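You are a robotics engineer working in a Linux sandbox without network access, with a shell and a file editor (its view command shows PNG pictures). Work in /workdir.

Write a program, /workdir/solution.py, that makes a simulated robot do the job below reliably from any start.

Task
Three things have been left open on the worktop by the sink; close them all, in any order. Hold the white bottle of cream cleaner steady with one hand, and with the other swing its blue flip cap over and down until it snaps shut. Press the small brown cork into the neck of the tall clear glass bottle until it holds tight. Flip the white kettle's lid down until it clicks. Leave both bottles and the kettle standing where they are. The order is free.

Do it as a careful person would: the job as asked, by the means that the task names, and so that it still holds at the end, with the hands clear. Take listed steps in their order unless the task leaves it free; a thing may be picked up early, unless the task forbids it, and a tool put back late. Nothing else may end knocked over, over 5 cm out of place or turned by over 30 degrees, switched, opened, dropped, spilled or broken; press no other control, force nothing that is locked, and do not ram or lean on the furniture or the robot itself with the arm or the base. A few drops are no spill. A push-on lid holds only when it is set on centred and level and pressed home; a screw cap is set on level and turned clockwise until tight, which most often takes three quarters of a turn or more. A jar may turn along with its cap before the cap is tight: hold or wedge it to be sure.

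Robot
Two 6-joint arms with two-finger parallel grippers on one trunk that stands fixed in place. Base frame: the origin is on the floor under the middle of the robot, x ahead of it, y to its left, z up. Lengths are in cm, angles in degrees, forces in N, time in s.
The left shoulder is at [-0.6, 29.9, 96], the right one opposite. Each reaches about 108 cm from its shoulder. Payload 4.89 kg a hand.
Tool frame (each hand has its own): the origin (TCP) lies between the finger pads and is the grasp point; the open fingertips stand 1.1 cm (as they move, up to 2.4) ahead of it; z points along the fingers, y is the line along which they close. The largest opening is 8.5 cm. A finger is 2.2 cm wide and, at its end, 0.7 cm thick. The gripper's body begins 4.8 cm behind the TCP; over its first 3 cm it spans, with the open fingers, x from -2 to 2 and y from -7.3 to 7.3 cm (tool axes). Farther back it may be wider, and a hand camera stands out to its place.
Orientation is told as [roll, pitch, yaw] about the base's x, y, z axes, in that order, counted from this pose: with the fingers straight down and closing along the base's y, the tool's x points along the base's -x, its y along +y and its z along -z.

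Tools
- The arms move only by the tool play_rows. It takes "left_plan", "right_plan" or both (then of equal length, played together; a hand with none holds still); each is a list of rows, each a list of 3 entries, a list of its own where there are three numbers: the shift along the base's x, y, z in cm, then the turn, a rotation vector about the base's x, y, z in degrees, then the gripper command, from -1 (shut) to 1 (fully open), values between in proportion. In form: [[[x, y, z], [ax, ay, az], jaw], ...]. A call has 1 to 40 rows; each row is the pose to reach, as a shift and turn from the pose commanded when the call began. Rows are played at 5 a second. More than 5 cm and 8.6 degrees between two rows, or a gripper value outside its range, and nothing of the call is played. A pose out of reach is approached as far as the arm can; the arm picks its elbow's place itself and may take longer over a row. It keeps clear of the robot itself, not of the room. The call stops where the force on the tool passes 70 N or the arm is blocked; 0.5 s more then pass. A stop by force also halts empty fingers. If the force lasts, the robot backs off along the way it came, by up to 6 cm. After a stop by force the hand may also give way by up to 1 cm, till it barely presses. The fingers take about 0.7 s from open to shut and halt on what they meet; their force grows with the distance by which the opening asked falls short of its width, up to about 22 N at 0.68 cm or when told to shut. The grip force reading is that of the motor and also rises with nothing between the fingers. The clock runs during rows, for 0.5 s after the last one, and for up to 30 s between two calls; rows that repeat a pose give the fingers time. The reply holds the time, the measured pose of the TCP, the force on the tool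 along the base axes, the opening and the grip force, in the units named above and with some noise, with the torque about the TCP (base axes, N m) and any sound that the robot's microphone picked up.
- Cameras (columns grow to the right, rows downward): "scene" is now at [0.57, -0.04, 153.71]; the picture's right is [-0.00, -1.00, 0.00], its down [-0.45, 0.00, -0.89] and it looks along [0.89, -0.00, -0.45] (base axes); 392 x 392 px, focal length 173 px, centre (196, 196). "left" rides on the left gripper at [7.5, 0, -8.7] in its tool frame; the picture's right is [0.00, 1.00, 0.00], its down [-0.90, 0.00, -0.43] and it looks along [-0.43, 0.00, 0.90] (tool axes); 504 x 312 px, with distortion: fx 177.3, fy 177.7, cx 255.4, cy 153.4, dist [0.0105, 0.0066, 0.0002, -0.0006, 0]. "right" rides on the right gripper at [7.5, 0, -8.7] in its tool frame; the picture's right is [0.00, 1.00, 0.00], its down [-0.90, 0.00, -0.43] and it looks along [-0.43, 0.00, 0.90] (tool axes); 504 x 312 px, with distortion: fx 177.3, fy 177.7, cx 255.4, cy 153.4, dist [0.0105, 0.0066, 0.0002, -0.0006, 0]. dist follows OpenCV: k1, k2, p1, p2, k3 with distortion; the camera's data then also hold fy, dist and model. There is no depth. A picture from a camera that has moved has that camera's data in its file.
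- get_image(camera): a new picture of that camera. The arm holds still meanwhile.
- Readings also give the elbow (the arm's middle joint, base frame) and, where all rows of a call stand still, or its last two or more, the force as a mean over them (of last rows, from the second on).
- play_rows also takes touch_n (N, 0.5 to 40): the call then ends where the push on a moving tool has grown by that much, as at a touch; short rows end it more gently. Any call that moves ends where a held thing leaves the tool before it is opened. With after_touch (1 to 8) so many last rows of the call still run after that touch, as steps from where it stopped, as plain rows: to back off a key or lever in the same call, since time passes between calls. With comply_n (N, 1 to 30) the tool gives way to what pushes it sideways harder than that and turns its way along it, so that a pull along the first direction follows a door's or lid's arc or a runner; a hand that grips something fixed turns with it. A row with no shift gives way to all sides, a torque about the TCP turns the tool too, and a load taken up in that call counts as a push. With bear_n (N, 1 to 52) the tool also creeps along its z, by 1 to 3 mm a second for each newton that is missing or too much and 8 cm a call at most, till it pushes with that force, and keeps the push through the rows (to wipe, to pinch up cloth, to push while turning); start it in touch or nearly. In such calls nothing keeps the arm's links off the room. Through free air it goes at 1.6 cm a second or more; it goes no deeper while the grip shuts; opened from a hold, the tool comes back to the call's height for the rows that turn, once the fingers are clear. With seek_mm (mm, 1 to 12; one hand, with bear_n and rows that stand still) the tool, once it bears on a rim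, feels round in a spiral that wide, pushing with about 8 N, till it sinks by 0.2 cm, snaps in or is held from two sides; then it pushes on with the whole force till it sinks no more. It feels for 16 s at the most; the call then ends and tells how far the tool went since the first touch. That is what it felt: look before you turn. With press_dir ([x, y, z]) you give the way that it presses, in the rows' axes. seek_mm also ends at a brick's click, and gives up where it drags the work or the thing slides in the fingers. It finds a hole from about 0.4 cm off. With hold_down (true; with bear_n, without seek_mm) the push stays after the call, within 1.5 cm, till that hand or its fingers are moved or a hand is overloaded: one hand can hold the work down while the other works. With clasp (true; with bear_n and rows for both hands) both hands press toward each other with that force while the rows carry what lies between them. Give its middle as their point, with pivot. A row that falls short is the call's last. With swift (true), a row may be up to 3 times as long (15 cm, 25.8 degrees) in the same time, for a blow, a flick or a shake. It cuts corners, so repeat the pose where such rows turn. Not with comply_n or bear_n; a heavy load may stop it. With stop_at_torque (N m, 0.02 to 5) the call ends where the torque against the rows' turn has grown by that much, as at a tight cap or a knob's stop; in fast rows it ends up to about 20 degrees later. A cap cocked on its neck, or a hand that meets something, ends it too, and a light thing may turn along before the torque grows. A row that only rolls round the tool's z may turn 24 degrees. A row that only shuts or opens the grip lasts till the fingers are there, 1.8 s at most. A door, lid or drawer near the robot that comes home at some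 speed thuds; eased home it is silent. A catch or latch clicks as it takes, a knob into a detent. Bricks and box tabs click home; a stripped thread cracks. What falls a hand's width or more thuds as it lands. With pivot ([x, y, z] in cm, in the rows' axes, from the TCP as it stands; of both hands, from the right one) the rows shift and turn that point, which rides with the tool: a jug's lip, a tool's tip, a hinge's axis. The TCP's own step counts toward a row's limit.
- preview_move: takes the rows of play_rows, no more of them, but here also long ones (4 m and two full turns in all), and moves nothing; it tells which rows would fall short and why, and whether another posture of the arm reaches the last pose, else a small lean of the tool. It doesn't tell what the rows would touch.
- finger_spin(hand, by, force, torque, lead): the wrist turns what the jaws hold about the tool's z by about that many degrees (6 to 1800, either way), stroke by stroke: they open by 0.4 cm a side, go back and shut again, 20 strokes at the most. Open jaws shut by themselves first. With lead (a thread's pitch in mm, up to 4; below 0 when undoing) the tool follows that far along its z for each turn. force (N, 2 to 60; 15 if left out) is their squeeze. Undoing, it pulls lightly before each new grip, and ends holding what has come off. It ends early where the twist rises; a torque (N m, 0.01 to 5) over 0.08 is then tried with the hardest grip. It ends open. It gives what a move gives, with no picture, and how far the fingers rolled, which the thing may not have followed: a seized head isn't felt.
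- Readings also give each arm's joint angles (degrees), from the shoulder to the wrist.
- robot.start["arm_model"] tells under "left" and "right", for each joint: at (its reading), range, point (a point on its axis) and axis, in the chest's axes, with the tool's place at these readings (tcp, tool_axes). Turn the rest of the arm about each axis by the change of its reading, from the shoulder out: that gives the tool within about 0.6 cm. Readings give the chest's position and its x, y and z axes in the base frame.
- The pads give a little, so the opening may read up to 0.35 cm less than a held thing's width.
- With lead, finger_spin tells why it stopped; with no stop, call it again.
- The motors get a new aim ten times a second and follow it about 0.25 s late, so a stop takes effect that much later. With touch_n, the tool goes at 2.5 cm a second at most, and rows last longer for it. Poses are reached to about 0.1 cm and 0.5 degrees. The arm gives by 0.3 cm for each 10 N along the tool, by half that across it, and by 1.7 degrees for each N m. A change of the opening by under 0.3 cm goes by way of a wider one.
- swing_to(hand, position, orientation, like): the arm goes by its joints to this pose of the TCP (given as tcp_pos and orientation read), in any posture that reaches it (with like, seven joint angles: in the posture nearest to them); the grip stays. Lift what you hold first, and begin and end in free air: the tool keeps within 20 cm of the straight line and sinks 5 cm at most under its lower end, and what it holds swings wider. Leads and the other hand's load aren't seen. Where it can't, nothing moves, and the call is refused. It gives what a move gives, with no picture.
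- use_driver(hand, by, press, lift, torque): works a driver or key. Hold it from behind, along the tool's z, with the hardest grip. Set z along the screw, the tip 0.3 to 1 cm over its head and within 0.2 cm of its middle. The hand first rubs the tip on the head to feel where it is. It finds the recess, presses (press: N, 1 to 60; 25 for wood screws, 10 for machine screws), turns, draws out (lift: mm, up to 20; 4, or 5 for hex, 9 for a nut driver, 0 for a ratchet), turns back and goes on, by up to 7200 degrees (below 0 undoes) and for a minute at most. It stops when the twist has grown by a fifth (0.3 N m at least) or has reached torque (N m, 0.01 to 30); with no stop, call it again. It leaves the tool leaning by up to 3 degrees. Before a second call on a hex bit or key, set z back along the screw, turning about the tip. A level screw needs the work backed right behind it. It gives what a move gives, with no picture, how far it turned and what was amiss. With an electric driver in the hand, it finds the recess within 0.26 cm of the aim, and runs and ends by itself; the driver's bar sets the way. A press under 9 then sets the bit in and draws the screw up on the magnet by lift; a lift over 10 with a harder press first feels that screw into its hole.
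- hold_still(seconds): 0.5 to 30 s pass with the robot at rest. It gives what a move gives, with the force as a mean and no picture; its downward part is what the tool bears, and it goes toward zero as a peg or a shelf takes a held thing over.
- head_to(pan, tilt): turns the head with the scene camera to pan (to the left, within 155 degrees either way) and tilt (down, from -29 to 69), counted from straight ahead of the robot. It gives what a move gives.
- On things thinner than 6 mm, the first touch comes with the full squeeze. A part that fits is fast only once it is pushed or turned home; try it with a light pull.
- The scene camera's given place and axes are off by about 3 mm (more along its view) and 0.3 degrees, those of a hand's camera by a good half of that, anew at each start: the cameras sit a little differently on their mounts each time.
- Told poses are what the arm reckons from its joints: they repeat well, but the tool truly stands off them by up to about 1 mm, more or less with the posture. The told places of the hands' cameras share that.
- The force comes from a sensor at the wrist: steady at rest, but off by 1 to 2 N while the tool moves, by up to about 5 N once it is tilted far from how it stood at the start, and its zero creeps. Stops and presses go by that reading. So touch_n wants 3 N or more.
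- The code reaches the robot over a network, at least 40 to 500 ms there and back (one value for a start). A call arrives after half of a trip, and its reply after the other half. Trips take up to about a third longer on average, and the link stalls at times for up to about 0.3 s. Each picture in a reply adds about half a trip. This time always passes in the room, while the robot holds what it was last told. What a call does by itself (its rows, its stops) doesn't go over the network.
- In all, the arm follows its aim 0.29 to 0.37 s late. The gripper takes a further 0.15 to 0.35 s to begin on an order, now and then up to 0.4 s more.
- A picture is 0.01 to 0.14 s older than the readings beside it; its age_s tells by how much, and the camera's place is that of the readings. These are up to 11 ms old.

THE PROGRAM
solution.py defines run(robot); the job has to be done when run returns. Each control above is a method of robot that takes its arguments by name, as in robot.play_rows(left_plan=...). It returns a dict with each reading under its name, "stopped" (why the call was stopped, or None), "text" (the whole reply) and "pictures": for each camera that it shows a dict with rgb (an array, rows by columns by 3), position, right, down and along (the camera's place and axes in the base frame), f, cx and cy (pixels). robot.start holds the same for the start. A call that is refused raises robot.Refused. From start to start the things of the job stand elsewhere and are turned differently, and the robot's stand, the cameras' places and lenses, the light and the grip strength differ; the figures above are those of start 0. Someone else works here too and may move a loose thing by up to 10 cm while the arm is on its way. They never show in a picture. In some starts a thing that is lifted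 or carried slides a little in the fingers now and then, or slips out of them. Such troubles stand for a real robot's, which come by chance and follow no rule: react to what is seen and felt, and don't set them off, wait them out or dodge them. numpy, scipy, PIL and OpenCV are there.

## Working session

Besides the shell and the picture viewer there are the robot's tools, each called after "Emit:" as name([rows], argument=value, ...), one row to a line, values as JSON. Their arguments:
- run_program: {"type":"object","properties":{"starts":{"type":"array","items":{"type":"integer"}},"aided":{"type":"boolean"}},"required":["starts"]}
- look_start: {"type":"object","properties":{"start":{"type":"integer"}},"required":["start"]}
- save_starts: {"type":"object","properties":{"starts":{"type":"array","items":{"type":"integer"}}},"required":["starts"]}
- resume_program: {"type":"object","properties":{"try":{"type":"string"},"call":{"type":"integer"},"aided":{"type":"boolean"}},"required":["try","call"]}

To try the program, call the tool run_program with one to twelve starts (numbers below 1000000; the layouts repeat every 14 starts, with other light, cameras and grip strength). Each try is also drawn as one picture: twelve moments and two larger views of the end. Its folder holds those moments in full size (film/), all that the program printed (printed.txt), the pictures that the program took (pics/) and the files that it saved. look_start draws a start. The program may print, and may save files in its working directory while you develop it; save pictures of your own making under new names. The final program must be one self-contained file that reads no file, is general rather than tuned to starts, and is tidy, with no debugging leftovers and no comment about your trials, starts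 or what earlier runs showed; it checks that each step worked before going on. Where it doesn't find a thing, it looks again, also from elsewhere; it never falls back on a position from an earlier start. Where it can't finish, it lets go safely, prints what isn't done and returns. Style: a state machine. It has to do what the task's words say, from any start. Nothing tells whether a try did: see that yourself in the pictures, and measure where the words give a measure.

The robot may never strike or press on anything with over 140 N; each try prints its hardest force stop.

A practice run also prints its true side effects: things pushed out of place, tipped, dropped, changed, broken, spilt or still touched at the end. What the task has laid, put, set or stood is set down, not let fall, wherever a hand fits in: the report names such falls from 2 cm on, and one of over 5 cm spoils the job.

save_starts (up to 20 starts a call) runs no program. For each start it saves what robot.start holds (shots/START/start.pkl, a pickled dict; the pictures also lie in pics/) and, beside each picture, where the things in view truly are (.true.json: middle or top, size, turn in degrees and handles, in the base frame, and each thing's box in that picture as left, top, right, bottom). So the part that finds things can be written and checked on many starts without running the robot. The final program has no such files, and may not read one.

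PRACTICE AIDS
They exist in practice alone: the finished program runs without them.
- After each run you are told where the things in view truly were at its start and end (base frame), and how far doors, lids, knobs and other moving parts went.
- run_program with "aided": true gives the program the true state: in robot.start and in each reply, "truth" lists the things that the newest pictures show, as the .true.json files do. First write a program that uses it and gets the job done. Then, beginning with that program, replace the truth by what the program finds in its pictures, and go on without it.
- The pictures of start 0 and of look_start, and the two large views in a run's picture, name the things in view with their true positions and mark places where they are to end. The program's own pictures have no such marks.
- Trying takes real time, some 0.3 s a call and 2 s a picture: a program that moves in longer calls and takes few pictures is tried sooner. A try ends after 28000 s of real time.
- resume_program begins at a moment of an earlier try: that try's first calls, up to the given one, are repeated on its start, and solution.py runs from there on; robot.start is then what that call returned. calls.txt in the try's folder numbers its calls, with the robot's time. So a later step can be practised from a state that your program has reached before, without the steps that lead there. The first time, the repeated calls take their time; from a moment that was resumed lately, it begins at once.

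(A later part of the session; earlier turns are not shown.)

```bash
cd /workdir && ls && cat build.sh && wc -l src/* && cat src/a_geometry.py src/b_arm.py src/c_body.py
```

```text
__pycache__
build.sh
exp
pics
runs
shots
solution.py
src
start0
tmp
tools
#!/bin/sh
# build.sh [extra files]: solution.py = src + extras (dev recorder, experiments)
cd /workdir; cat src/[a-z]_*.py "$@" > solution.py; python -m py_compile solution.py && python -m pyflakes solution.py 2>/dev/null | head
   98 src/a_geometry.py
  157 src/b_arm.py
  216 src/c_body.py
  158 src/d_vision.py
  259 src/e_things.py
  216 src/f_plans.py
  291 src/g_job.py
 1395 total
"""Close the cream cleaner's flip cap, cork the glass bottle and shut the kettle's lid.

Lengths are in cm and forces in N, in the robot's base frame.  Things are found by fitting
their known shapes to the camera pictures; every arm path is checked against a model of the
room before it is played.  The job itself is the state machine at the end of the file.
"""
import heapq
from collections import namedtuple
from itertools import permutations, product

import cv2
import numpy as np
from scipy import ndimage, optimize
from scipy.spatial.transform import Rotation

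# ---------------------------------------------------------------------------------------------
# Geometry
# ---------------------------------------------------------------------------------------------

WORKTOP = 90.0                      # height of the worktop
SKYLINE = WORKTOP + 38.5            # nothing on the worktop is taller than this
UP = np.array([0.0, 0.0, 1.0])
FINGERS_DOWN = np.diag([-1.0, 1.0, -1.0])
CAMERA_IN_TOOL = np.array([7.5, 0.0, -8.7])
FULL_GAP = 8.5

Pose = namedtuple("Pose", "p R")


def unit(v):
    return v / np.linalg.norm(v, axis=-1, keepdims=True)


def heading(azimuth):
    """The level unit vector(s) at this azimuth (degrees)."""
    a = np.radians(azimuth)
    return np.stack([np.cos(a), np.sin(a), np.zeros_like(a)], -1)


def azimuth_of(v):
    return np.degrees(np.arctan2(v[1], v[0]))


def wrap(degrees):
    return (degrees + 180.0) % 360.0 - 180.0


def above(xy, height):
    """The point(s) at this height over the worktop."""
    xy = np.asarray(xy, float)
    return np.concatenate([xy[..., :2], np.full(xy.shape[:-1] + (1,), WORKTOP + height)], -1)


def attitude(azimuth, tilt, roll=0.0):
    """Tool axes with the fingers leaning by tilt from straight down toward azimuth.

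    With roll 0 the hand camera is on the under side, with roll 180 on the upper side.
    """
    lean = Rotation.from_euler("ZY", [azimuth, -tilt], degrees=True).as_matrix()
    return lean @ FINGERS_DOWN @ Rotation.from_euler("z", roll, degrees=True).as_matrix()


def turn_between(a, b):
    """The rotation vector (degrees) that takes the axes a to the axes b."""
    return Rotation.from_matrix(b @ np.swapaxes(a, -1, -2)).as_rotvec(degrees=True)


def interpolate(poses, step, turn_step):
    """Positions and axes along the straight lines through the poses, without the first pose."""
    places, axes = [], []
    for a, b in zip(poses, poses[1:]):
        turn = np.zeros(3) if a.R is b.R else turn_between(a.R, b.R)
        count = max(1, int(np.ceil(max(np.linalg.norm(b.p - a.p) / step,
                                       np.linalg.norm(turn) / turn_step))))
        share = np.arange(1, count + 1)[:, None] / count
        places.append(a.p + share * (b.p - a.p))
        axes.append(Rotation.from_rotvec(share * turn, degrees=True).as_matrix() @ a.R)
    return np.concatenate(places), np.concatenate(axes)


def tip_ahead(gap):
    """How far the fingertips stand ahead of the TCP at this opening."""
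    return 2.4 - 1.3 * (gap / FULL_GAP) ** 2.5


def leaning(azimuth, forward, sideways, roll):
    """Tool axes with the fingers leaning from straight down toward azimuth and to the left of it."""
    aside = Rotation.from_rotvec(sideways * heading(azimuth), degrees=True).as_matrix()
    return aside @ attitude(azimuth, forward, roll)


def leading_edge(axes, push):
    """From the TCP to the lower edge of the shut fingertips that leads in the level direction push."""
    corners = np.array(list(product((-1.1, 1.1), (-0.7, 0.7), tip_ahead(0.0) - np.array([0.0, 1.0])))) @ axes.T
    lowest = corners[corners[:, 2] < corners[:, 2].min() + 0.25].mean(0)
    return lowest + push * ((corners @ push).max() - lowest @ push)


# ---------------------------------------------------------------------------------------------
# Models of the arms and of the room
# ---------------------------------------------------------------------------------------------

Balls = namedtuple("Balls", "centres radii")
Post = namedtuple("Post", "x y radius bottom top")
FINGER_BALLS = 12                   # the first balls of an arm are its finger pads


def hand_balls(gap):
    """Balls (x, y, z, radius in the tool frame) that fill the hand, its camera and the wrist."""
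    tip, pad = tip_ahead(gap), gap / 2 + 0.35
    balls = [(x, side * pad, tip - back, 0.65)
             for side in (1, -1) for x in (0.55, -0.55) for back in (0.5, 1.7, 3.0)]
    for side in (1, -1):
        balls += [(0, side * (pad + 0.7), tip - 4.8, 1.6), (0, side * (3.2 + gap / 4), -6.3, 2.1),
                  (0, side * (3.0 + gap / 6), -8.8, 2.1)]
    balls += [(0, 0, -7.0, 2.3), (7.9, 0, -10.3, 3.0), (4.8, 0, -12.0, 2.2)]
    balls += [(0, 0, -z, 4.0) for z in (9.8, 12.5, 15.0, 18.0, 21.0)] + [(0, 0, -25.5, 4.8)]
    return np.array(balls)


class Arm:
    """Kinematics of one arm (the right one mirrors the left).  Joint values are in radians."""

    LIMITS = np.radians([[-150, -75, 14, 12, 25, -168], [150, 100, 150, 240, 143, 168]])

    def __init__(self, side, model, chest):
        self.mirror = np.array([1.0, 1.0 if side == "left" else -1.0, 1.0])
        point = np.array(model["point"]) + chest
        across = np.array(model["axis"][1])
        link = point[4] - point[3]
        self.base = point[0] * self.mirror
        self.upper = np.linalg.norm(np.cross(point[3] - point[1], across))
        self.fore = np.linalg.norm(np.cross(link, across))
        self.offset = abs((point[5] - point[0]) @ across)
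        knuckle, tool = np.array(model["axis"][5]), np.array(model["axis"][6])
        self.knuckle = abs((point[6] - point[5]) @ knuckle)
        self.hand = abs((np.array(model["tcp"]) + chest - point[5]) @ tool)

    def _reflect(self, axes):
        return axes * self.mirror[:, None] * self.mirror

    def inverse(self, places, axes):
        """Joint values for tool poses, with the elbow up; NaN where a pose is out of reach."""
        axes = self._reflect(axes)
        tool_x, tool_z = axes[..., 0], axes[..., 2]
        wrist = places * self.mirror - self.hand * tool_z - self.base
        with np.errstate(invalid="ignore", divide="ignore"):
            pan = (-np.arcsin(self.offset / np.hypot(wrist[..., 0], wrist[..., 1]))
                   - np.arctan2(wrist[..., 1], wrist[..., 0]))
            out = heading(-np.degrees(pan))
            across = np.cross(UP, out)
            swing = np.arcsin(np.sum(tool_z * across, -1))
            link = unit(np.cross(tool_z, across))
            reach = np.sum((wrist - self.knuckle * link) * out, -1)
            rise = wrist[..., 2] - self.knuckle * link[..., 2]
            elbow = np.arccos((reach ** 2 + rise ** 2 - self.upper ** 2 - self.fore ** 2)
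                              / (2 * self.upper * self.fore))
            lift = np.arctan2(reach, rise) - np.arctan2(self.fore * np.sin(elbow),
                                                        self.upper + self.fore * np.cos(elbow))
            bend = lift + elbow + np.pi / 2 - np.arctan2(np.sum(link * out, -1), link[..., 2])
            roll = np.arctan2(np.sum(tool_x * np.cross(tool_z, link), -1), -np.sum(tool_x * link, -1))
        return np.stack([pan, lift, elbow, bend, swing + np.pi / 2, roll], -1)

    def allows(self, joints):
        """Whether these joint values are all within the arm's comfortable range."""
        return np.all((joints >= self.LIMITS[0]) & (joints <= self.LIMITS[1]), -1)

    def _skeleton(self, joints):
        pan, lift, elbow, bend, swing, roll = (joints[..., i, None] for i in range(6))
        out = heading(-np.degrees(pan[..., 0]))
        across = np.cross(UP, out)

        def leaning(angle):
            return np.sin(angle) * out + np.cos(angle) * UP

        link = leaning(lift + elbow - bend + np.pi / 2)
        middle = self.base + self.upper * leaning(lift)
        wrist = middle + self.fore * leaning(lift + elbow)
        tool_z = np.sin(swing) * np.cross(across, link) - np.cos(swing) * across
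        tool_x = np.sin(roll) * np.cross(tool_z, link) - np.cos(roll) * link
        place = wrist - self.offset * across + self.knuckle * link + self.hand * tool_z
        return across, link, middle, wrist, place, np.stack([tool_x, np.cross(tool_z, tool_x), tool_z], -1)

    def forward(self, joints):
        place, axes = self._skeleton(joints)[-2:]
        return place * self.mirror, self._reflect(axes)

    def balls(self, joints, gap):
        """Balls that fill the whole arm at these joint values."""
        across, link, middle, wrist, place, axes = self._skeleton(joints)
        hand = hand_balls(gap)
        centres = [place[..., None, :] + hand[:, :3] @ np.swapaxes(axes, -1, -2)]
        radii = [hand[:, 3]]
        aside = self.offset * across
        for a, b, radius, count in ((wrist - aside - 2 * link, wrist - aside + self.knuckle * link, 4.6, 4),
                                    (wrist + 2 * across, wrist - aside, 4.6, 5),
                                    (middle, wrist, 4.9, 9),
                                    (middle, middle - 1.2 * aside, 6.4, 4),
                                    (self.base - aside, middle - aside, 6.0, 8)):
            centres.append(a[..., None, :] + np.linspace(0, 1, count)[:, None] * (b - a)[..., None, :])
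            radii.append(np.full(count, radius))
        return Balls(np.concatenate(centres, -2) * self.mirror, np.concatenate(radii))


def distance_to_posts(points, posts):
    """Distance from each point to the nearest of some upright cylinders."""
    if not posts:
        return np.full(points.shape[:-1], np.inf)
    x, y, radius, bottom, top = np.array(posts).T
    level = np.hypot(points[..., 0, None] - x, points[..., 1, None] - y) - radius
    rise = np.maximum(points[..., 2, None] - top, bottom - points[..., 2, None])
    outside = np.hypot(np.maximum(level, 0), np.maximum(rise, 0))
    return (outside + np.minimum(np.maximum(level, rise), 0)).min(-1)


def distance_to_step(points, front, top):
    """Distance from each point to the block that lies beyond x = front and under z = top."""
    ahead, rise = front - points[..., 0], points[..., 2] - top
    return np.hypot(np.maximum(ahead, 0), np.maximum(rise, 0)) + np.minimum(np.maximum(ahead, rise), 0)


def distance_between(a, b):
    """Least distance between two sets of balls, for each posture of the first."""
    squares = np.sum(a.centres ** 2, -1)[..., None] + np.sum(b.centres ** 2, -1) - 2 * a.centres @ b.centres.T
    return ((np.sqrt(np.maximum(squares, 0)) - b.radii).min(-1) - a.radii).min(-1)


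class Room:
    """The worktop with the clutter along its back, the wall and the robot's own mast."""

    MAST = [Post(-4.0, 0.0, 10.0, 0.0, 165.0)]

    def __init__(self, front):
        self.front = front

    def clearance(self, balls, posts, fingers_near=()):
        """Least distance of the arm from the room and from the posts, for each posture.

        The finger pads may come near the worktop, and they may touch the posts in fingers_near.
        """
        points = balls.centres
        free = np.minimum.reduce([distance_to_step(points, self.front + 36.0, WORKTOP + 20.5),
                                  distance_to_step(points, self.front + 48.0, np.inf),
                                  distance_to_posts(points, list(posts) + self.MAST)])
        handled = np.minimum(distance_to_posts(points, list(fingers_near)),
                             distance_to_step(points, self.front, WORKTOP))
        handled[..., :FINGER_BALLS] = np.inf
        return (np.minimum(free, handled) - balls.radii).min(-1)

    def headroom(self, balls):
        """Least distance of the arm from the space in which anything on the worktop may stand."""
        over = (distance_to_step(balls.centres, self.front, SKYLINE) - balls.radii).min(-1)
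        return np.minimum(over, self.clearance(balls, []))


# ---------------------------------------------------------------------------------------------
# The robot: pictures, readings and checked moves
# ---------------------------------------------------------------------------------------------

SIDES = ("left", "right")
OTHER = {"left": "right", "right": "left"}


class Setback(Exception):
    """A step did not go as planned; the state machine recovers and tries again."""


class View:
    """One picture with its camera's geometry and the pixels that the robot does not cover."""

    def __init__(self, picture, robot_balls):
        self.rgb = picture["rgb"].astype(np.float32)
        self.origin = np.array(picture["position"], float)
        u, _, vt = np.linalg.svd(np.array([picture["right"], picture["down"], picture["along"]], float))
        self.axes = u @ vt
        self.focal = np.array([picture["f"], picture.get("fy", picture["f"])])
        self.centre = np.array([picture["cx"], picture["cy"]])
        self.dist = np.array(picture.get("dist", np.zeros(5)), float)
        self.free = self._uncovered(robot_balls)
        self.layers = {}

    def _uncovered(self, balls):
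        rows, columns = self.rgb.shape[:2]
        rays = self.rays(np.stack(np.meshgrid(np.arange(0, columns, 2), np.arange(0, rows, 2)), -1))
        covered = np.zeros(rays.shape[:2], bool)
        for offset, radius in zip(balls.centres - self.origin, balls.radii):
            reach = offset @ offset - radius ** 2
            if reach > 4.0 ** 2:
                covered |= rays @ offset > np.sqrt(reach)
        free = cv2.resize((~covered).astype(np.uint8), (columns, rows), interpolation=cv2.INTER_NEAREST)
        return cv2.erode(free, np.ones((5, 5), np.uint8), borderValue=0).astype(np.float32)

    def project(self, points):
        """Pixels (column, row) of points; those behind the camera land far outside the picture."""
        local = (points - self.origin) @ self.axes.T
        depth = np.maximum(local[..., 2], 1e-3)
        x, y = np.clip(local[..., 0] / depth, -9, 9), np.clip(local[..., 1] / depth, -9, 9)
        k1, k2, p1, p2, k3 = self.dist
        r2 = x * x + y * y
        gain = 1 + r2 * (k1 + r2 * (k2 + r2 * k3))
        bent = np.stack([x * gain + 2 * p1 * x * y + p2 * (r2 + 2 * x * x),
                         y * gain + 2 * p2 * x * y + p1 * (r2 + 2 * y * y)], -1)
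        return bent * self.focal + self.centre

    def rays(self, pixels):
        matrix = np.diag([*self.focal, 1.0])
        matrix[:2, 2] = self.centre
        flat = cv2.undistortPoints(np.array(pixels, float).reshape(-1, 1, 2), matrix, self.dist)
        flat = flat.reshape(np.shape(pixels))
        return unit(np.concatenate([flat, np.ones(flat.shape[:-1] + (1,))], -1) @ self.axes)

    def layer(self, function):
        """A map computed from this picture, kept for later use."""
        if function not in self.layers:
            self.layers[function] = function(self.rgb).astype(np.float32)
        return self.layers[function]


class Body:
    """Both arms, the head and the cameras, with the latest readings and the sounds heard."""

    STEP, TURN_STEP = 4.0, 7.5      # longest row in free air

    def __init__(self, robot):
        self.robot = robot
        self.reply = robot.start
        chest = np.array(robot.start["chest position"])
        self.arm = {side: Arm(side, robot.start["arm_model"][side], chest) for side in SIDES}
        self.aim = {side: self.pose(side) for side in SIDES}
        self.jaw = {side: self.gap(side) for side in SIDES}
        self.room = Room(front=35.0)
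        self.sounds = []

    # Readings

    def pose(self, side):
        turn = Rotation.from_euler("xyz", self.reply[side + "_orientation"], degrees=True)
        return Pose(np.array(self.reply[side + "_tcp_pos"], float), turn.as_matrix() @ FINGERS_DOWN)

    def joints(self, side):
        return self.arm[side].inverse(*self.pose(side))

    def gap(self, side):
        return self.reply[side + "_opening"]

    def force(self, side):
        return np.array(self.reply.get(side + "_mean force", self.reply[side + "_ft_force"]), float)

    def balls(self, side):
        return self.arm[side].balls(np.radians(np.delete(self.reply[side + "_joint angles"], 2)), self.gap(side))

    def listen(self):
        """All that was heard since the last time of asking."""
        heard, self.sounds = " ".join(self.sounds), []
        return heard

    def _note(self, reply):
        if reply.get("heard"):
            self.sounds.append(str(reply["heard"]))
        return reply

    # Pictures

    def look(self, camera):
        picture = self._note(self.robot.get_image(camera=camera))["pictures"][camera]
        return View(picture, Balls(*map(np.concatenate, zip(*map(self.balls, SIDES)))))

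    def face(self, point):
        """Turn the head toward a point and take a picture."""
        offset = point - self.robot.start["pictures"]["scene"]["position"]
        tilt = np.degrees(np.arctan2(-offset[2], np.hypot(*offset[:2])))
        self.reply = self._note(self.robot.head_to(pan=float(azimuth_of(offset)), tilt=float(tilt)))
        return self.look("scene")

    # Moves

    def _play(self, side, places, axes, **options):
        """Play poses as rows; tell whether the call was stopped."""
        aim = self.aim[side]
        jaw = float(np.clip(2 * self.jaw[side] / FULL_GAP - 1, -1, 1))
        rows = [[shift.tolist(), turn.tolist(), jaw]
                for shift, turn in zip(places - aim.p, turn_between(aim.R, axes))]
        self.reply = self._note(self.robot.play_rows(**{side + "_plan": rows}, **options))
        now, last = self.pose(side), Pose(places[-1], axes[-1])
        self.aim[side] = Pose(last.p if np.linalg.norm(now.p - last.p) < 0.15 else now.p,
                              last.R if np.linalg.norm(turn_between(now.R, last.R)) < 0.8 else now.R)
        return bool(self.reply["stopped"])

    def _play_all(self, side, places, axes, **options):
        for first in range(0, len(places), 22):
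            if self._play(side, places[first:first + 22], axes[first:first + 22], **options):
                raise Setback(f"the {side} hand was stopped on its way")
        if np.linalg.norm(self.pose(side).p - places[-1]) > 1.0:
            raise Setback(f"the {side} hand fell short of its aim")

    def follow(self, side, poses, step=STEP, **options):
        """Move the hand along straight lines through the poses."""
        self._play_all(side, *interpolate([self.aim[side], *poses], step, self.TURN_STEP), **options)

    def shifted(self, side, shift):
        return Pose(self.aim[side].p + shift, self.aim[side].R)

    def feel(self, side, shift, force, step=0.2):
        """Move the hand slowly by shift; tell whether it met something on the way."""
        places, axes = interpolate([self.aim[side], self.shifted(side, shift)],
                                   max(step, np.linalg.norm(shift) / 39), self.TURN_STEP)
        return self._play(side, places, axes, touch_n=force)

    def stay(self, side, rows, **options):
        aim = self.aim[side]
        self._play(side, np.array([aim.p] * rows), np.array([aim.R] * rows), **options)

    def press_down(self, side, force, rows=7):
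        self.stay(side, rows, bear_n=force, press_dir=[0, 0, -1])

    def grip(self, side, gap):
        """Ask for this opening of the fingers and tell the one that they reach."""
        self.jaw[side] = gap
        self.stay(side, 3)
        return self.gap(side)

    def settle(self, side, place):
        """Bring the hand's measured position as near to a place as the arm can."""
        for _ in range(3):
            error = place - self.pose(side).p
            if np.linalg.norm(error) < 0.05:
                break
            self.follow(side, [self.shifted(side, error)], step=1.5)

    def route(self, side, start, end, other):
        """Joint values that lead from start to end over everything on the worktop, or None."""
        arm = self.arm[side]

        def margin(joints):
            balls = arm.balls(joints, FULL_GAP)
            return np.minimum(self.room.headroom(balls), distance_between(balls, other) - 3.0)

        def drawn_in(joints):
            return np.array([joints[0], *np.radians([-15.0, 62.0]),
                             joints[3] + np.radians(47.0) - joints[1] - joints[2], *joints[4:]])

        least = min(1.0, margin(start), margin(end)) - 0.6
        for vias in ([], [drawn_in((start + end) / 2)], [drawn_in(end)], [drawn_in(start), drawn_in(end)]):
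            corners = [start, *vias, end]
            path = np.concatenate([[start]] + [np.linspace(a, b, 30)[1:] for a, b in zip(corners, corners[1:])])
            if margin(path).min() >= least:
                return path
        return None

    def travel(self, side, goal):
        """Swing the hand by its joints to the goal, over everything on the worktop."""
        arm = self.arm[side]
        path = self.route(side, self.joints(side), arm.inverse(*goal), self.balls(OTHER[side]))
        if path is None:
            raise Setback(f"there is no free way for the {side} arm")
        places, axes = arm.forward(path)
        effort = np.cumsum([0, *np.maximum(
            np.linalg.norm(np.diff(places, axis=0), axis=1) / self.STEP,
            np.linalg.norm(turn_between(axes[:-1], axes[1:]), axis=1) / self.TURN_STEP)])
        marks = np.linspace(0, effort[-1], int(effort[-1]) + 2)[1:]
        self._play_all(side, *arm.forward(np.stack([np.interp(marks, effort, q) for q in path.T], -1)))

    def rest(self, side):
        """The hand's resting pose, out of the other arm's way."""
        return Pose(np.array([34.0, 52.0, SKYLINE + 12.0]) * self.arm[side].mirror, FINGERS_DOWN)

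    def park(self, side):
        if np.linalg.norm(self.pose(side).p - self.rest(side).p) > 1.0:
            self.travel(side, self.rest(side))
```

```bash
cd /workdir && cat src/d_vision.py src/e_things.py
```

```text
# ---------------------------------------------------------------------------------------------
# Matching shapes to pictures
# ---------------------------------------------------------------------------------------------

Solid = namedtuple("Solid", "centres axis radii")       # the convex hull of parallel rings
Outline = namedtuple("Outline", "pixels normals lengths")


def lathe(origin, axis, profile):
    """The solid turned about an axis from (distance along it, radius) pairs."""
    along, radii = np.array(profile, float).T
    axis = np.broadcast_to(axis, np.broadcast_shapes(np.shape(origin), np.shape(axis)))
    return Solid(origin[..., None, :] + along[:, None] * axis[..., None, :], axis, radii)


def outline(view, solid, corners=20, split=3):
    """Points along the solid's silhouette in a picture, with their outward normals."""
    centres = solid.centres - view.origin
    ray = unit(centres.mean(-2))
    first = unit(np.cross(view.axes[1], ray))
    angles = np.linspace(0, 2 * np.pi, corners, endpoint=False)[:, None]
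    outward = np.cos(angles) * first[..., None, :] + np.sin(angles) * np.cross(ray, first)[..., None, :]
    axis = solid.axis[..., None, :]
    spokes = unit(outward - np.sum(outward * axis, -1, keepdims=True) * axis + 1e-9)
    points = centres[..., None, :, :] + solid.radii[:, None] * spokes[..., None, :]
    extent = (np.einsum("...kmi,...ki->...km", points, outward)
              / np.maximum(np.einsum("...kmi,...i->...km", points, ray), 1e-3))
    hull = np.take_along_axis(points, extent.argmax(-1)[..., None, None], -2)[..., 0, :]
    start = view.project(hull + view.origin)
    side = np.roll(start, -1, -2) - start
    length = np.linalg.norm(side, axis=-1) + 1e-9
    normal = side[..., ::-1] * [1, -1] / length[..., None]
    shares = (np.arange(split)[:, None] + 0.5) / split
    pixels = start[..., None, :] + shares * side[..., None, :]
    return Outline(pixels.reshape(*length.shape[:-1], -1, 2), np.repeat(normal, split, -2),
                   np.repeat(length, split, -1))


def joint_outline(view, solids, split):
    """The silhouette of solids that are joined; points that lie inside of it get no length."""
    lines = [outline(view, solid, split=split) for solid in solids]
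    lengths = [line.lengths for line in lines]
    for (i, line), (_, cover) in permutations(enumerate(lines), 2):
        beyond = (line.pixels @ np.swapaxes(cover.normals, -1, -2)
                  - np.sum(cover.pixels * cover.normals, -1)[..., None, :])
        lengths[i] = lengths[i] * np.clip(beyond.max(-1) + 0.5, 0, 1)
    return Outline(np.concatenate([line.pixels for line in lines], -2),
                   np.concatenate([line.normals for line in lines], -2), np.concatenate(lengths, -1))


def sample(image, pixels):
    """Values of an image at these pixels; zero outside of it."""
    flat = pixels.reshape(-1, 2)
    grid = np.zeros((-(-len(flat) // 256) * 256, 2), np.float32)
    grid[:len(flat)] = np.clip(flat, -1e3, 1e4)
    values = cv2.remap(image, grid.reshape(-1, 256, 2), None, cv2.INTER_LINEAR)
    return values.reshape(len(grid), -1)[:len(flat)].reshape(pixels.shape[:-1] + image.shape[2:])


def balanced(rgb):
    """The picture with its bright parts, mostly white worktop, scaled to a neutral 1."""
    pixels = rgb[::4, ::4].reshape(-1, 3)
    level = pixels.sum(1)
    low, high = np.percentile(level, [65, 92])
    return rgb / (pixels[(level >= low) & (level <= high)].mean(0) + 1.0)


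def lightness(rgb):
    return np.log(cv2.GaussianBlur(balanced(rgb).mean(-1), (0, 0), 0.6) + 0.08)


def blueness(rgb):
    red, green, blue = cv2.split(cv2.GaussianBlur(balanced(rgb), (0, 0), 0.6))
    rest = (red + green) / 2
    return np.clip(((blue - rest) / (blue + rest + 0.12) - 0.08) / 0.3, 0, 1)


def corkness(rgb):
    """From 0 on the worktop to 1 on what is both darker and warmer in colour."""
    red, green, blue = cv2.split(cv2.GaussianBlur(balanced(rgb), (0, 0), 0.6))
    warm = (red - blue) / (red + blue + 0.15)
    return np.clip(1.2 * (0.85 - (red + green + blue) / 3), 0, 0.6) + np.clip(3.0 * (warm - 0.03), 0, 0.4)


def edge_field(rgb):
    """Strength and direction of edges of either sign, as a vector at twice their angle."""
    smooth = cv2.GaussianBlur(np.log(balanced(rgb) + 0.1), (0, 0), 0.8)
    dx, dy = (cv2.Sobel(smooth, cv2.CV_32F, *order, scale=1 / 8) for order in ((1, 0), (0, 1)))
    field = np.dstack([(dx * dx - dy * dy).mean(-1), (2 * dx * dy).mean(-1)])
    return cv2.GaussianBlur(field / ((dx * dx + dy * dy).mean(-1) + 0.02 ** 2)[..., None], (0, 0), 0.8)


def on_edge(view, line):
    """How well the picture's edges run along the outline at each of its points, from -1 to 1."""
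    field = sample(view.layer(edge_field), line.pixels)
    x, y = line.normals[..., 0], line.normals[..., 1]
    return field[..., 0] * (x * x - y * y) + field[..., 1] * 2 * x * y


def step_across(view, line, layer, reach=1.3):
    """How much higher a layer is just inside the outline than just outside, at each of its points."""
    image = view.layer(layer)
    return sample(image, line.pixels - reach * line.normals) - sample(image, line.pixels + reach * line.normals)


def agreement(views, solids, evidence, split=2):
    """The mean of some evidence along those parts of the solids' outline that are in sight."""
    total = seen = 0.0
    for view in views:
        line = joint_outline(view, solids, split)
        weights = sample(view.free, line.pixels) * line.lengths / line.lengths.sum(-1, keepdims=True)
        total = total + np.sum(weights * evidence(view, line), -1)
        seen = seen + weights.sum(-1)
    return total / np.maximum(seen, 0.7 * len(views))


def roundness(view, centres, low, high):
    """How strongly the picture's edges form level circles about these centres, with radii from low to high."""
    rings = np.linspace(low, high, 12)[:, None, None] * heading(np.arange(0.0, 360.0, 7.5))
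    steps = np.diff(sample(view.layer(lightness), view.project(centres[..., None, None, :] + rings)), axis=-2)
    return np.sum(np.tanh(steps / 0.05).mean(-1) ** 2, -1)


def value_at(view, layer, points):
    """A layer's values at these points, NaN where they are out of sight."""
    pixels = view.project(points)
    return np.where(sample(view.free, pixels) > 0.9, sample(view.layer(layer), pixels), np.nan)


def middle_of(values, default):
    """The median over the first axis of the values that are known."""
    return np.ma.median(np.ma.masked_invalid(values), axis=0, keepdims=True).filled(default)[0]


def lattice(*ranges):
    return np.stack(np.meshgrid(*(np.arange(*r) for r in ranges), indexing="ij"), -1)


def peaks(places, scores, count):
    """The places of the highest local maxima of scores on a lattice."""
    summit = scores == ndimage.maximum_filter(scores, 5)
    return places[summit][np.argsort(-scores[summit])[:count]]


def climb(score, start, steps, rounds=5):
    """Raise a score, which takes many guesses at once, by ever finer lattice searches."""
    best, steps = np.array(start, float), np.array(steps, float)
    moves = np.array(list(product(*((0, -1, 1) if step else (0,) for step in steps))))
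    for _ in range(rounds):
        for _ in range(4):
            values = score(best + moves * steps)
            best = best + moves[values.argmax()] * steps
            if values.argmax() == 0:
                break
        steps = steps / 2
    return best, float(values.max())


# ---------------------------------------------------------------------------------------------
# The things of the job
# ---------------------------------------------------------------------------------------------

def find_worktop_front(views):
    """The x of the line where the dark cupboard fronts give way to the white worktop."""
    places = lattice((25.0, 62.0, 0.25), (-25.0, 45.0, 2.0))
    light = middle_of(np.array([value_at(view, lightness, above(places, 0.0)) for view in views]), -1.0)
    rise = ndimage.gaussian_filter1d(np.median(light, axis=1), 3.0, order=1)
    return float(places[rise.argmax(), 0, 0]) - 1.5


class Thing:
    """Something on the worktop.  Its state is x, y and, for most, an azimuth and an angle.

    A subclass gives match, which scores states against views, and guesses, which picks the
    states to start from on a lattice of places.
    """

    DEPTH = 44.0                    # how far behind the worktop's front it is looked for

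    def __init__(self, state, score):
        self.state, self.score = np.array(state, float), score

    @property
    def place(self):
        return above(self.state, 0.0)

    @property
    def sure(self):
        return self.score >= self.SURE

    @classmethod
    def fit(cls, views, start):
        return cls(*climb(lambda states: cls.match(views, states), start, cls.STEPS))

    @classmethod
    def find(cls, views, front, taken=()):
        """The best fit on the worktop that does not stand inside of one of the posts in taken."""
        places = lattice((front, front + cls.DEPTH, cls.SPACING), (-62.0, 62.0, cls.SPACING))
        fits = [cls.fit(views, start) for start in cls.guesses(views, places)]
        return max(fits, key=lambda thing: thing.score - (distance_to_posts(thing.place + UP, taken) < 0.5))

    def refit(self, views):
        return self.fit(views, self.state)

    def distance(self, other):
        return np.linalg.norm(self.place - other.place)

    def in_sight(self, view):
        points = above(self.state + np.zeros((3, 1)), 0.0) + np.outer(self.SIGHT_HEIGHTS, UP)
        return sample(view.free, view.project(points)).min() > 0.9


class GlassBottle(Thing):
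    NAME = "glass bottle"
    HEIGHT = 35.0
    BODY = [(0.3, 3.0), (20.3, 2.87), (22.1, 2.3), (24.0, 1.0)]
    NECK = [(24.0, 1.0), (34.8, 1.05)]
    SIGHT_HEIGHTS = (0.0, 12.0, 24.0)
    SPACING, STEPS, SURE = 0.8, (0.4, 0.4), 0.4

    @classmethod
    def match(cls, views, states):
        foot = above(states, 0.0)
        return (0.75 * agreement(views, [lathe(foot, UP, cls.BODY)], on_edge, split=4)
                + 0.25 * agreement(views, [lathe(foot, UP, cls.NECK)], on_edge, split=4))

    @classmethod
    def guesses(cls, views, places):
        return peaks(places, cls.match(views, places), 4)

    def centred(self, view):
        """The bottle's exact place, from a picture taken straight down its axis."""
        def score(xy):
            return roundness(view, above(xy, 20.3), 2.45, 3.35) + roundness(view, above(xy, 30.0), 0.5, 1.2)

        places = self.state + lattice((-1.0, 1.1, 0.25), (-1.0, 1.1, 0.25))
        return GlassBottle(*climb(score, peaks(places, score(places), 1)[0], (0.12, 0.12)))

    def posts(self):
        x, y = self.state
        return [Post(x, y, 3.0, WORKTOP, WORKTOP + 20.5), Post(x, y, 2.4, WORKTOP, WORKTOP + 22.5),
                Post(x, y, 1.4, WORKTOP, WORKTOP + self.HEIGHT)]


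class Cleaner(Thing):
    """The azimuth points from the bottle's axis to the hinge; the angle is how far the cap is open."""

    NAME = "cream cleaner"
    HINGE_OUT, HINGE_HEIGHT, OPEN_ANGLE = 2.0, 20.7, 150.0
    LID_OUT, CAP_TOP = 2.0, 21.5
    THICKNESS = 4.6
    COLLAR = [(19.1, 1.85), (20.3, 1.85)]
    LID = [(0.0, 1.8), (0.8, 1.8)]
    SIGHT_HEIGHTS = (19.0, 20.5, 22.0)
    SPACING, STEPS, SURE = 0.5, (0.4, 0.4, 8.0, 8.0), 0.4

    @classmethod
    def hinge(cls, states):
        return above(states, cls.HINGE_HEIGHT) + cls.HINGE_OUT * heading(states[..., 2])

    @classmethod
    def lid(cls, states):
        back, angle = heading(states[..., 2]), np.radians(states[..., 3, None])
        along = -np.cos(angle) * back + np.sin(angle) * UP
        return lathe(cls.hinge(states) + cls.LID_OUT * along, np.sin(angle) * back + np.cos(angle) * UP, cls.LID)

    @classmethod
    def match(cls, views, states):
        def blue_edge(view, line):
            return 0.6 * step_across(view, line, blueness) + 0.4 * on_edge(view, line)

        return agreement(views, [lathe(above(states, 0.0), UP, cls.COLLAR), cls.lid(states)], blue_edge)

    @classmethod
    def guesses(cls, views, places):
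        blue = middle_of(np.array([value_at(view, blueness, above(places, 20.3)) for view in views]), 0.0)
        for spot, (back, angle) in product(peaks(places, ndimage.gaussian_filter(blue, 2.0), 3),
                                           ((0.0, cls.OPEN_ANGLE), (2.0, cls.OPEN_ANGLE),
                                            (3.8, cls.OPEN_ANGLE), (0.5, 60.0))):
            states = np.array([(*(spot - back * heading(turn)[:2]), turn, angle) for turn in range(0, 360, 15)])
            yield states[cls.match(views, states).argmax()]

    def body_posts(self):
        wide = heading(self.state[2] + 90.0)
        return [Post(*(self.place + side * 1.7 * wide)[:2], 2.3, WORKTOP, WORKTOP + 16.5) for side in (1, -1)]

    def cap_posts(self):
        x, y, z = self.lid(self.state).centres.mean(0)
        return [Post(*self.state[:2], 2.0, WORKTOP, WORKTOP + self.CAP_TOP), Post(x, y, 2.0, z - 1.3, z + 1.3)]

    def posts(self):
        return self.body_posts() + self.cap_posts()


class Kettle(Thing):
    """The azimuth points from the handle to the spout; the angle is how far the lid is open."""

    NAME = "kettle"
    HINGE_BACK, HINGE_HEIGHT, OPEN_ANGLE = 7.6, 24.4, 82.0
    BODY = [(2.0, 7.9), (24.2, 7.15)]
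    RIM = [(24.2, 7.15)]
    BASE = [(1.8, 7.9), (2.3, 8.0)]
    LID = [(-0.25, 6.4), (0.15, 6.7), (0.5, 5.8)]
    LID_OUT, KNOB_HEIGHT = 6.8, 2.75
    SIGHT_HEIGHTS = (5.0, 15.0, 25.0)
    SPACING, STEPS, SURE = 1.2, (0.6, 0.6, 5.0, 0.0), 0.3

    @classmethod
    def hinge(cls, states):
        return above(states, cls.HINGE_HEIGHT) - cls.HINGE_BACK * heading(states[..., 2])

    @classmethod
    def lid(cls, states):
        ahead, angle = heading(states[..., 2]), np.radians(states[..., 3, None])
        along = np.cos(angle) * ahead + np.sin(angle) * UP
        return lathe(cls.hinge(states) + cls.LID_OUT * along, np.cos(angle) * UP - np.sin(angle) * ahead, cls.LID)

    @classmethod
    def match_body(cls, views, states):
        return np.mean([agreement(views, [lathe(above(states, 0.0), UP, profile)], on_edge)
                        for profile in (cls.BODY, cls.RIM, cls.BASE)], 0)

    @classmethod
    def match_lid(cls, views, states):
        return agreement(views, [cls.lid(states)], on_edge)

    @classmethod
    def match(cls, views, states):
        return 0.6 * cls.match_body(views, states) + 0.4 * cls.match_lid(views, states)

    @classmethod
    def guesses(cls, views, places):
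        for spot in peaks(places, cls.match_body(views, places), 4):
            spot = climb(lambda states: cls.match_body(views, states), spot, cls.STEPS[:2], 3)[0]
            states = np.array([(*spot, turn, cls.OPEN_ANGLE) for turn in range(0, 360, 6)])
            yield states[cls.match_lid(views, states).argmax()]

    def refit(self, views):
        return Kettle(*climb(lambda states: self.match_body(views, states), self.state, (0.6, 0.6, 0.0, 0.0)))

    def body_posts(self):
        ahead = heading(self.state[2])
        return [Post(*(self.place + out * ahead)[:2], radius, WORKTOP, WORKTOP + 25.5)
                for out, radius in ((0.0, 8.0), (7.5, 2.5), (-10.5, 3.0))]

    def posts(self):
        middle, across = self.lid(self.state).centres[0], heading(self.state[2] + 90.0)
        top = middle[2] + self.KNOB_HEIGHT + 4.5 * np.sin(np.radians(self.state[3]))
        return self.body_posts() + [Post(*(middle + out * across)[:2], 3.0, WORKTOP, top) for out in (-4, 0, 4)]


class Cork(Thing):
    """The azimuth and the angle (up from level) give the way from its head to its stem."""

    NAME = "cork"
    RADIUS, HALF_HEAD, STEM_END = 1.14, 1.07, 2.42
    HEAD = [(-HALF_HEAD, RADIUS), (HALF_HEAD, RADIUS)]
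    STEM = [(HALF_HEAD, 0.6), (STEM_END, 0.6)]
    UPRIGHT, LYING, UPSIDE_DOWN = -90.0, 0.0, 90.0
    SIGHT_HEIGHTS = (0.5, 1.5, 2.5)
    DEPTH, SPACING, STEPS, SURE = 34.0, 0.5, (0.3, 0.3, 15.0, 0.0), 0.3

    @classmethod
    def middle(cls, states):
        """The middle of the head."""
        level = np.interp(states[..., 3], (cls.UPRIGHT, cls.LYING, cls.UPSIDE_DOWN),
                          (cls.STEM_END, cls.RADIUS, cls.HALF_HEAD))
        return above(states, 0.0) + level[..., None] * UP

    @classmethod
    def stem(cls, states):
        angle = np.radians(states[..., 3, None])
        return np.cos(angle) * heading(states[..., 2]) + np.sin(angle) * UP

    @classmethod
    def match(cls, views, states):
        """Only the three best views count, since so small a thing is often hidden."""
        def brown_edge(view, line):
            return 0.6 * step_across(view, line, corkness, 2.0) + 0.4 * on_edge(view, line)

        solids = [lathe(cls.middle(states), cls.stem(states), profile) for profile in (cls.HEAD, cls.STEM)]
        return np.sort([agreement([view], solids, brown_edge) for view in views], 0)[-3:].mean(0)

    @classmethod
    def postures(cls, views, spot):
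        """The states to start from for a cork that stands, lies or stands on its head at a spot."""
        lying = np.array([(*(spot - 0.3 * heading(turn)[:2]), turn, cls.LYING) for turn in range(0, 360, 15)])
        return (*spot, 0.0, cls.UPRIGHT), lying[cls.match(views, lying).argmax()], (*spot, 0.0, cls.UPSIDE_DOWN)

    @classmethod
    def guesses(cls, views, places):
        ring = np.abs(np.linalg.norm(lattice((-7, 8, 1), (-7, 8, 1)), axis=-1) - 6) < 0.6
        lone = []
        for view in views:
            brown = value_at(view, corkness, above(places, 1.6))
            lone.append(ndimage.gaussian_filter(np.nan_to_num(brown), 1.0)
                        - ndimage.percentile_filter(np.nan_to_num(brown, nan=1.0), 80, footprint=ring))
        for spot in peaks(places, np.sort(lone, 0)[-3:].mean(0), 4):
            yield from cls.postures(views, spot)

    def refit(self, views):
        return max((self.fit(views, start) for start in self.postures(views, self.state[:2])),
                   key=lambda cork: cork.score)

    @classmethod
    def in_fingers(cls, view, expected):
        """Where the middle of an upright cork's head is seen near the expected place, and how clearly."""
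        def dark_edge(view, line):
            return -step_across(view, line, lightness, 1.0)

        return climb(lambda middles: agreement([view], [lathe(middles, -UP, cls.HEAD)], dark_edge, split=3),
                     expected, (0.12, 0.12, 0.5))

    def posts(self):
        return [Post(*self.state[:2], self.RADIUS, WORKTOP, self.middle(self.state)[2] + self.RADIUS)]
```

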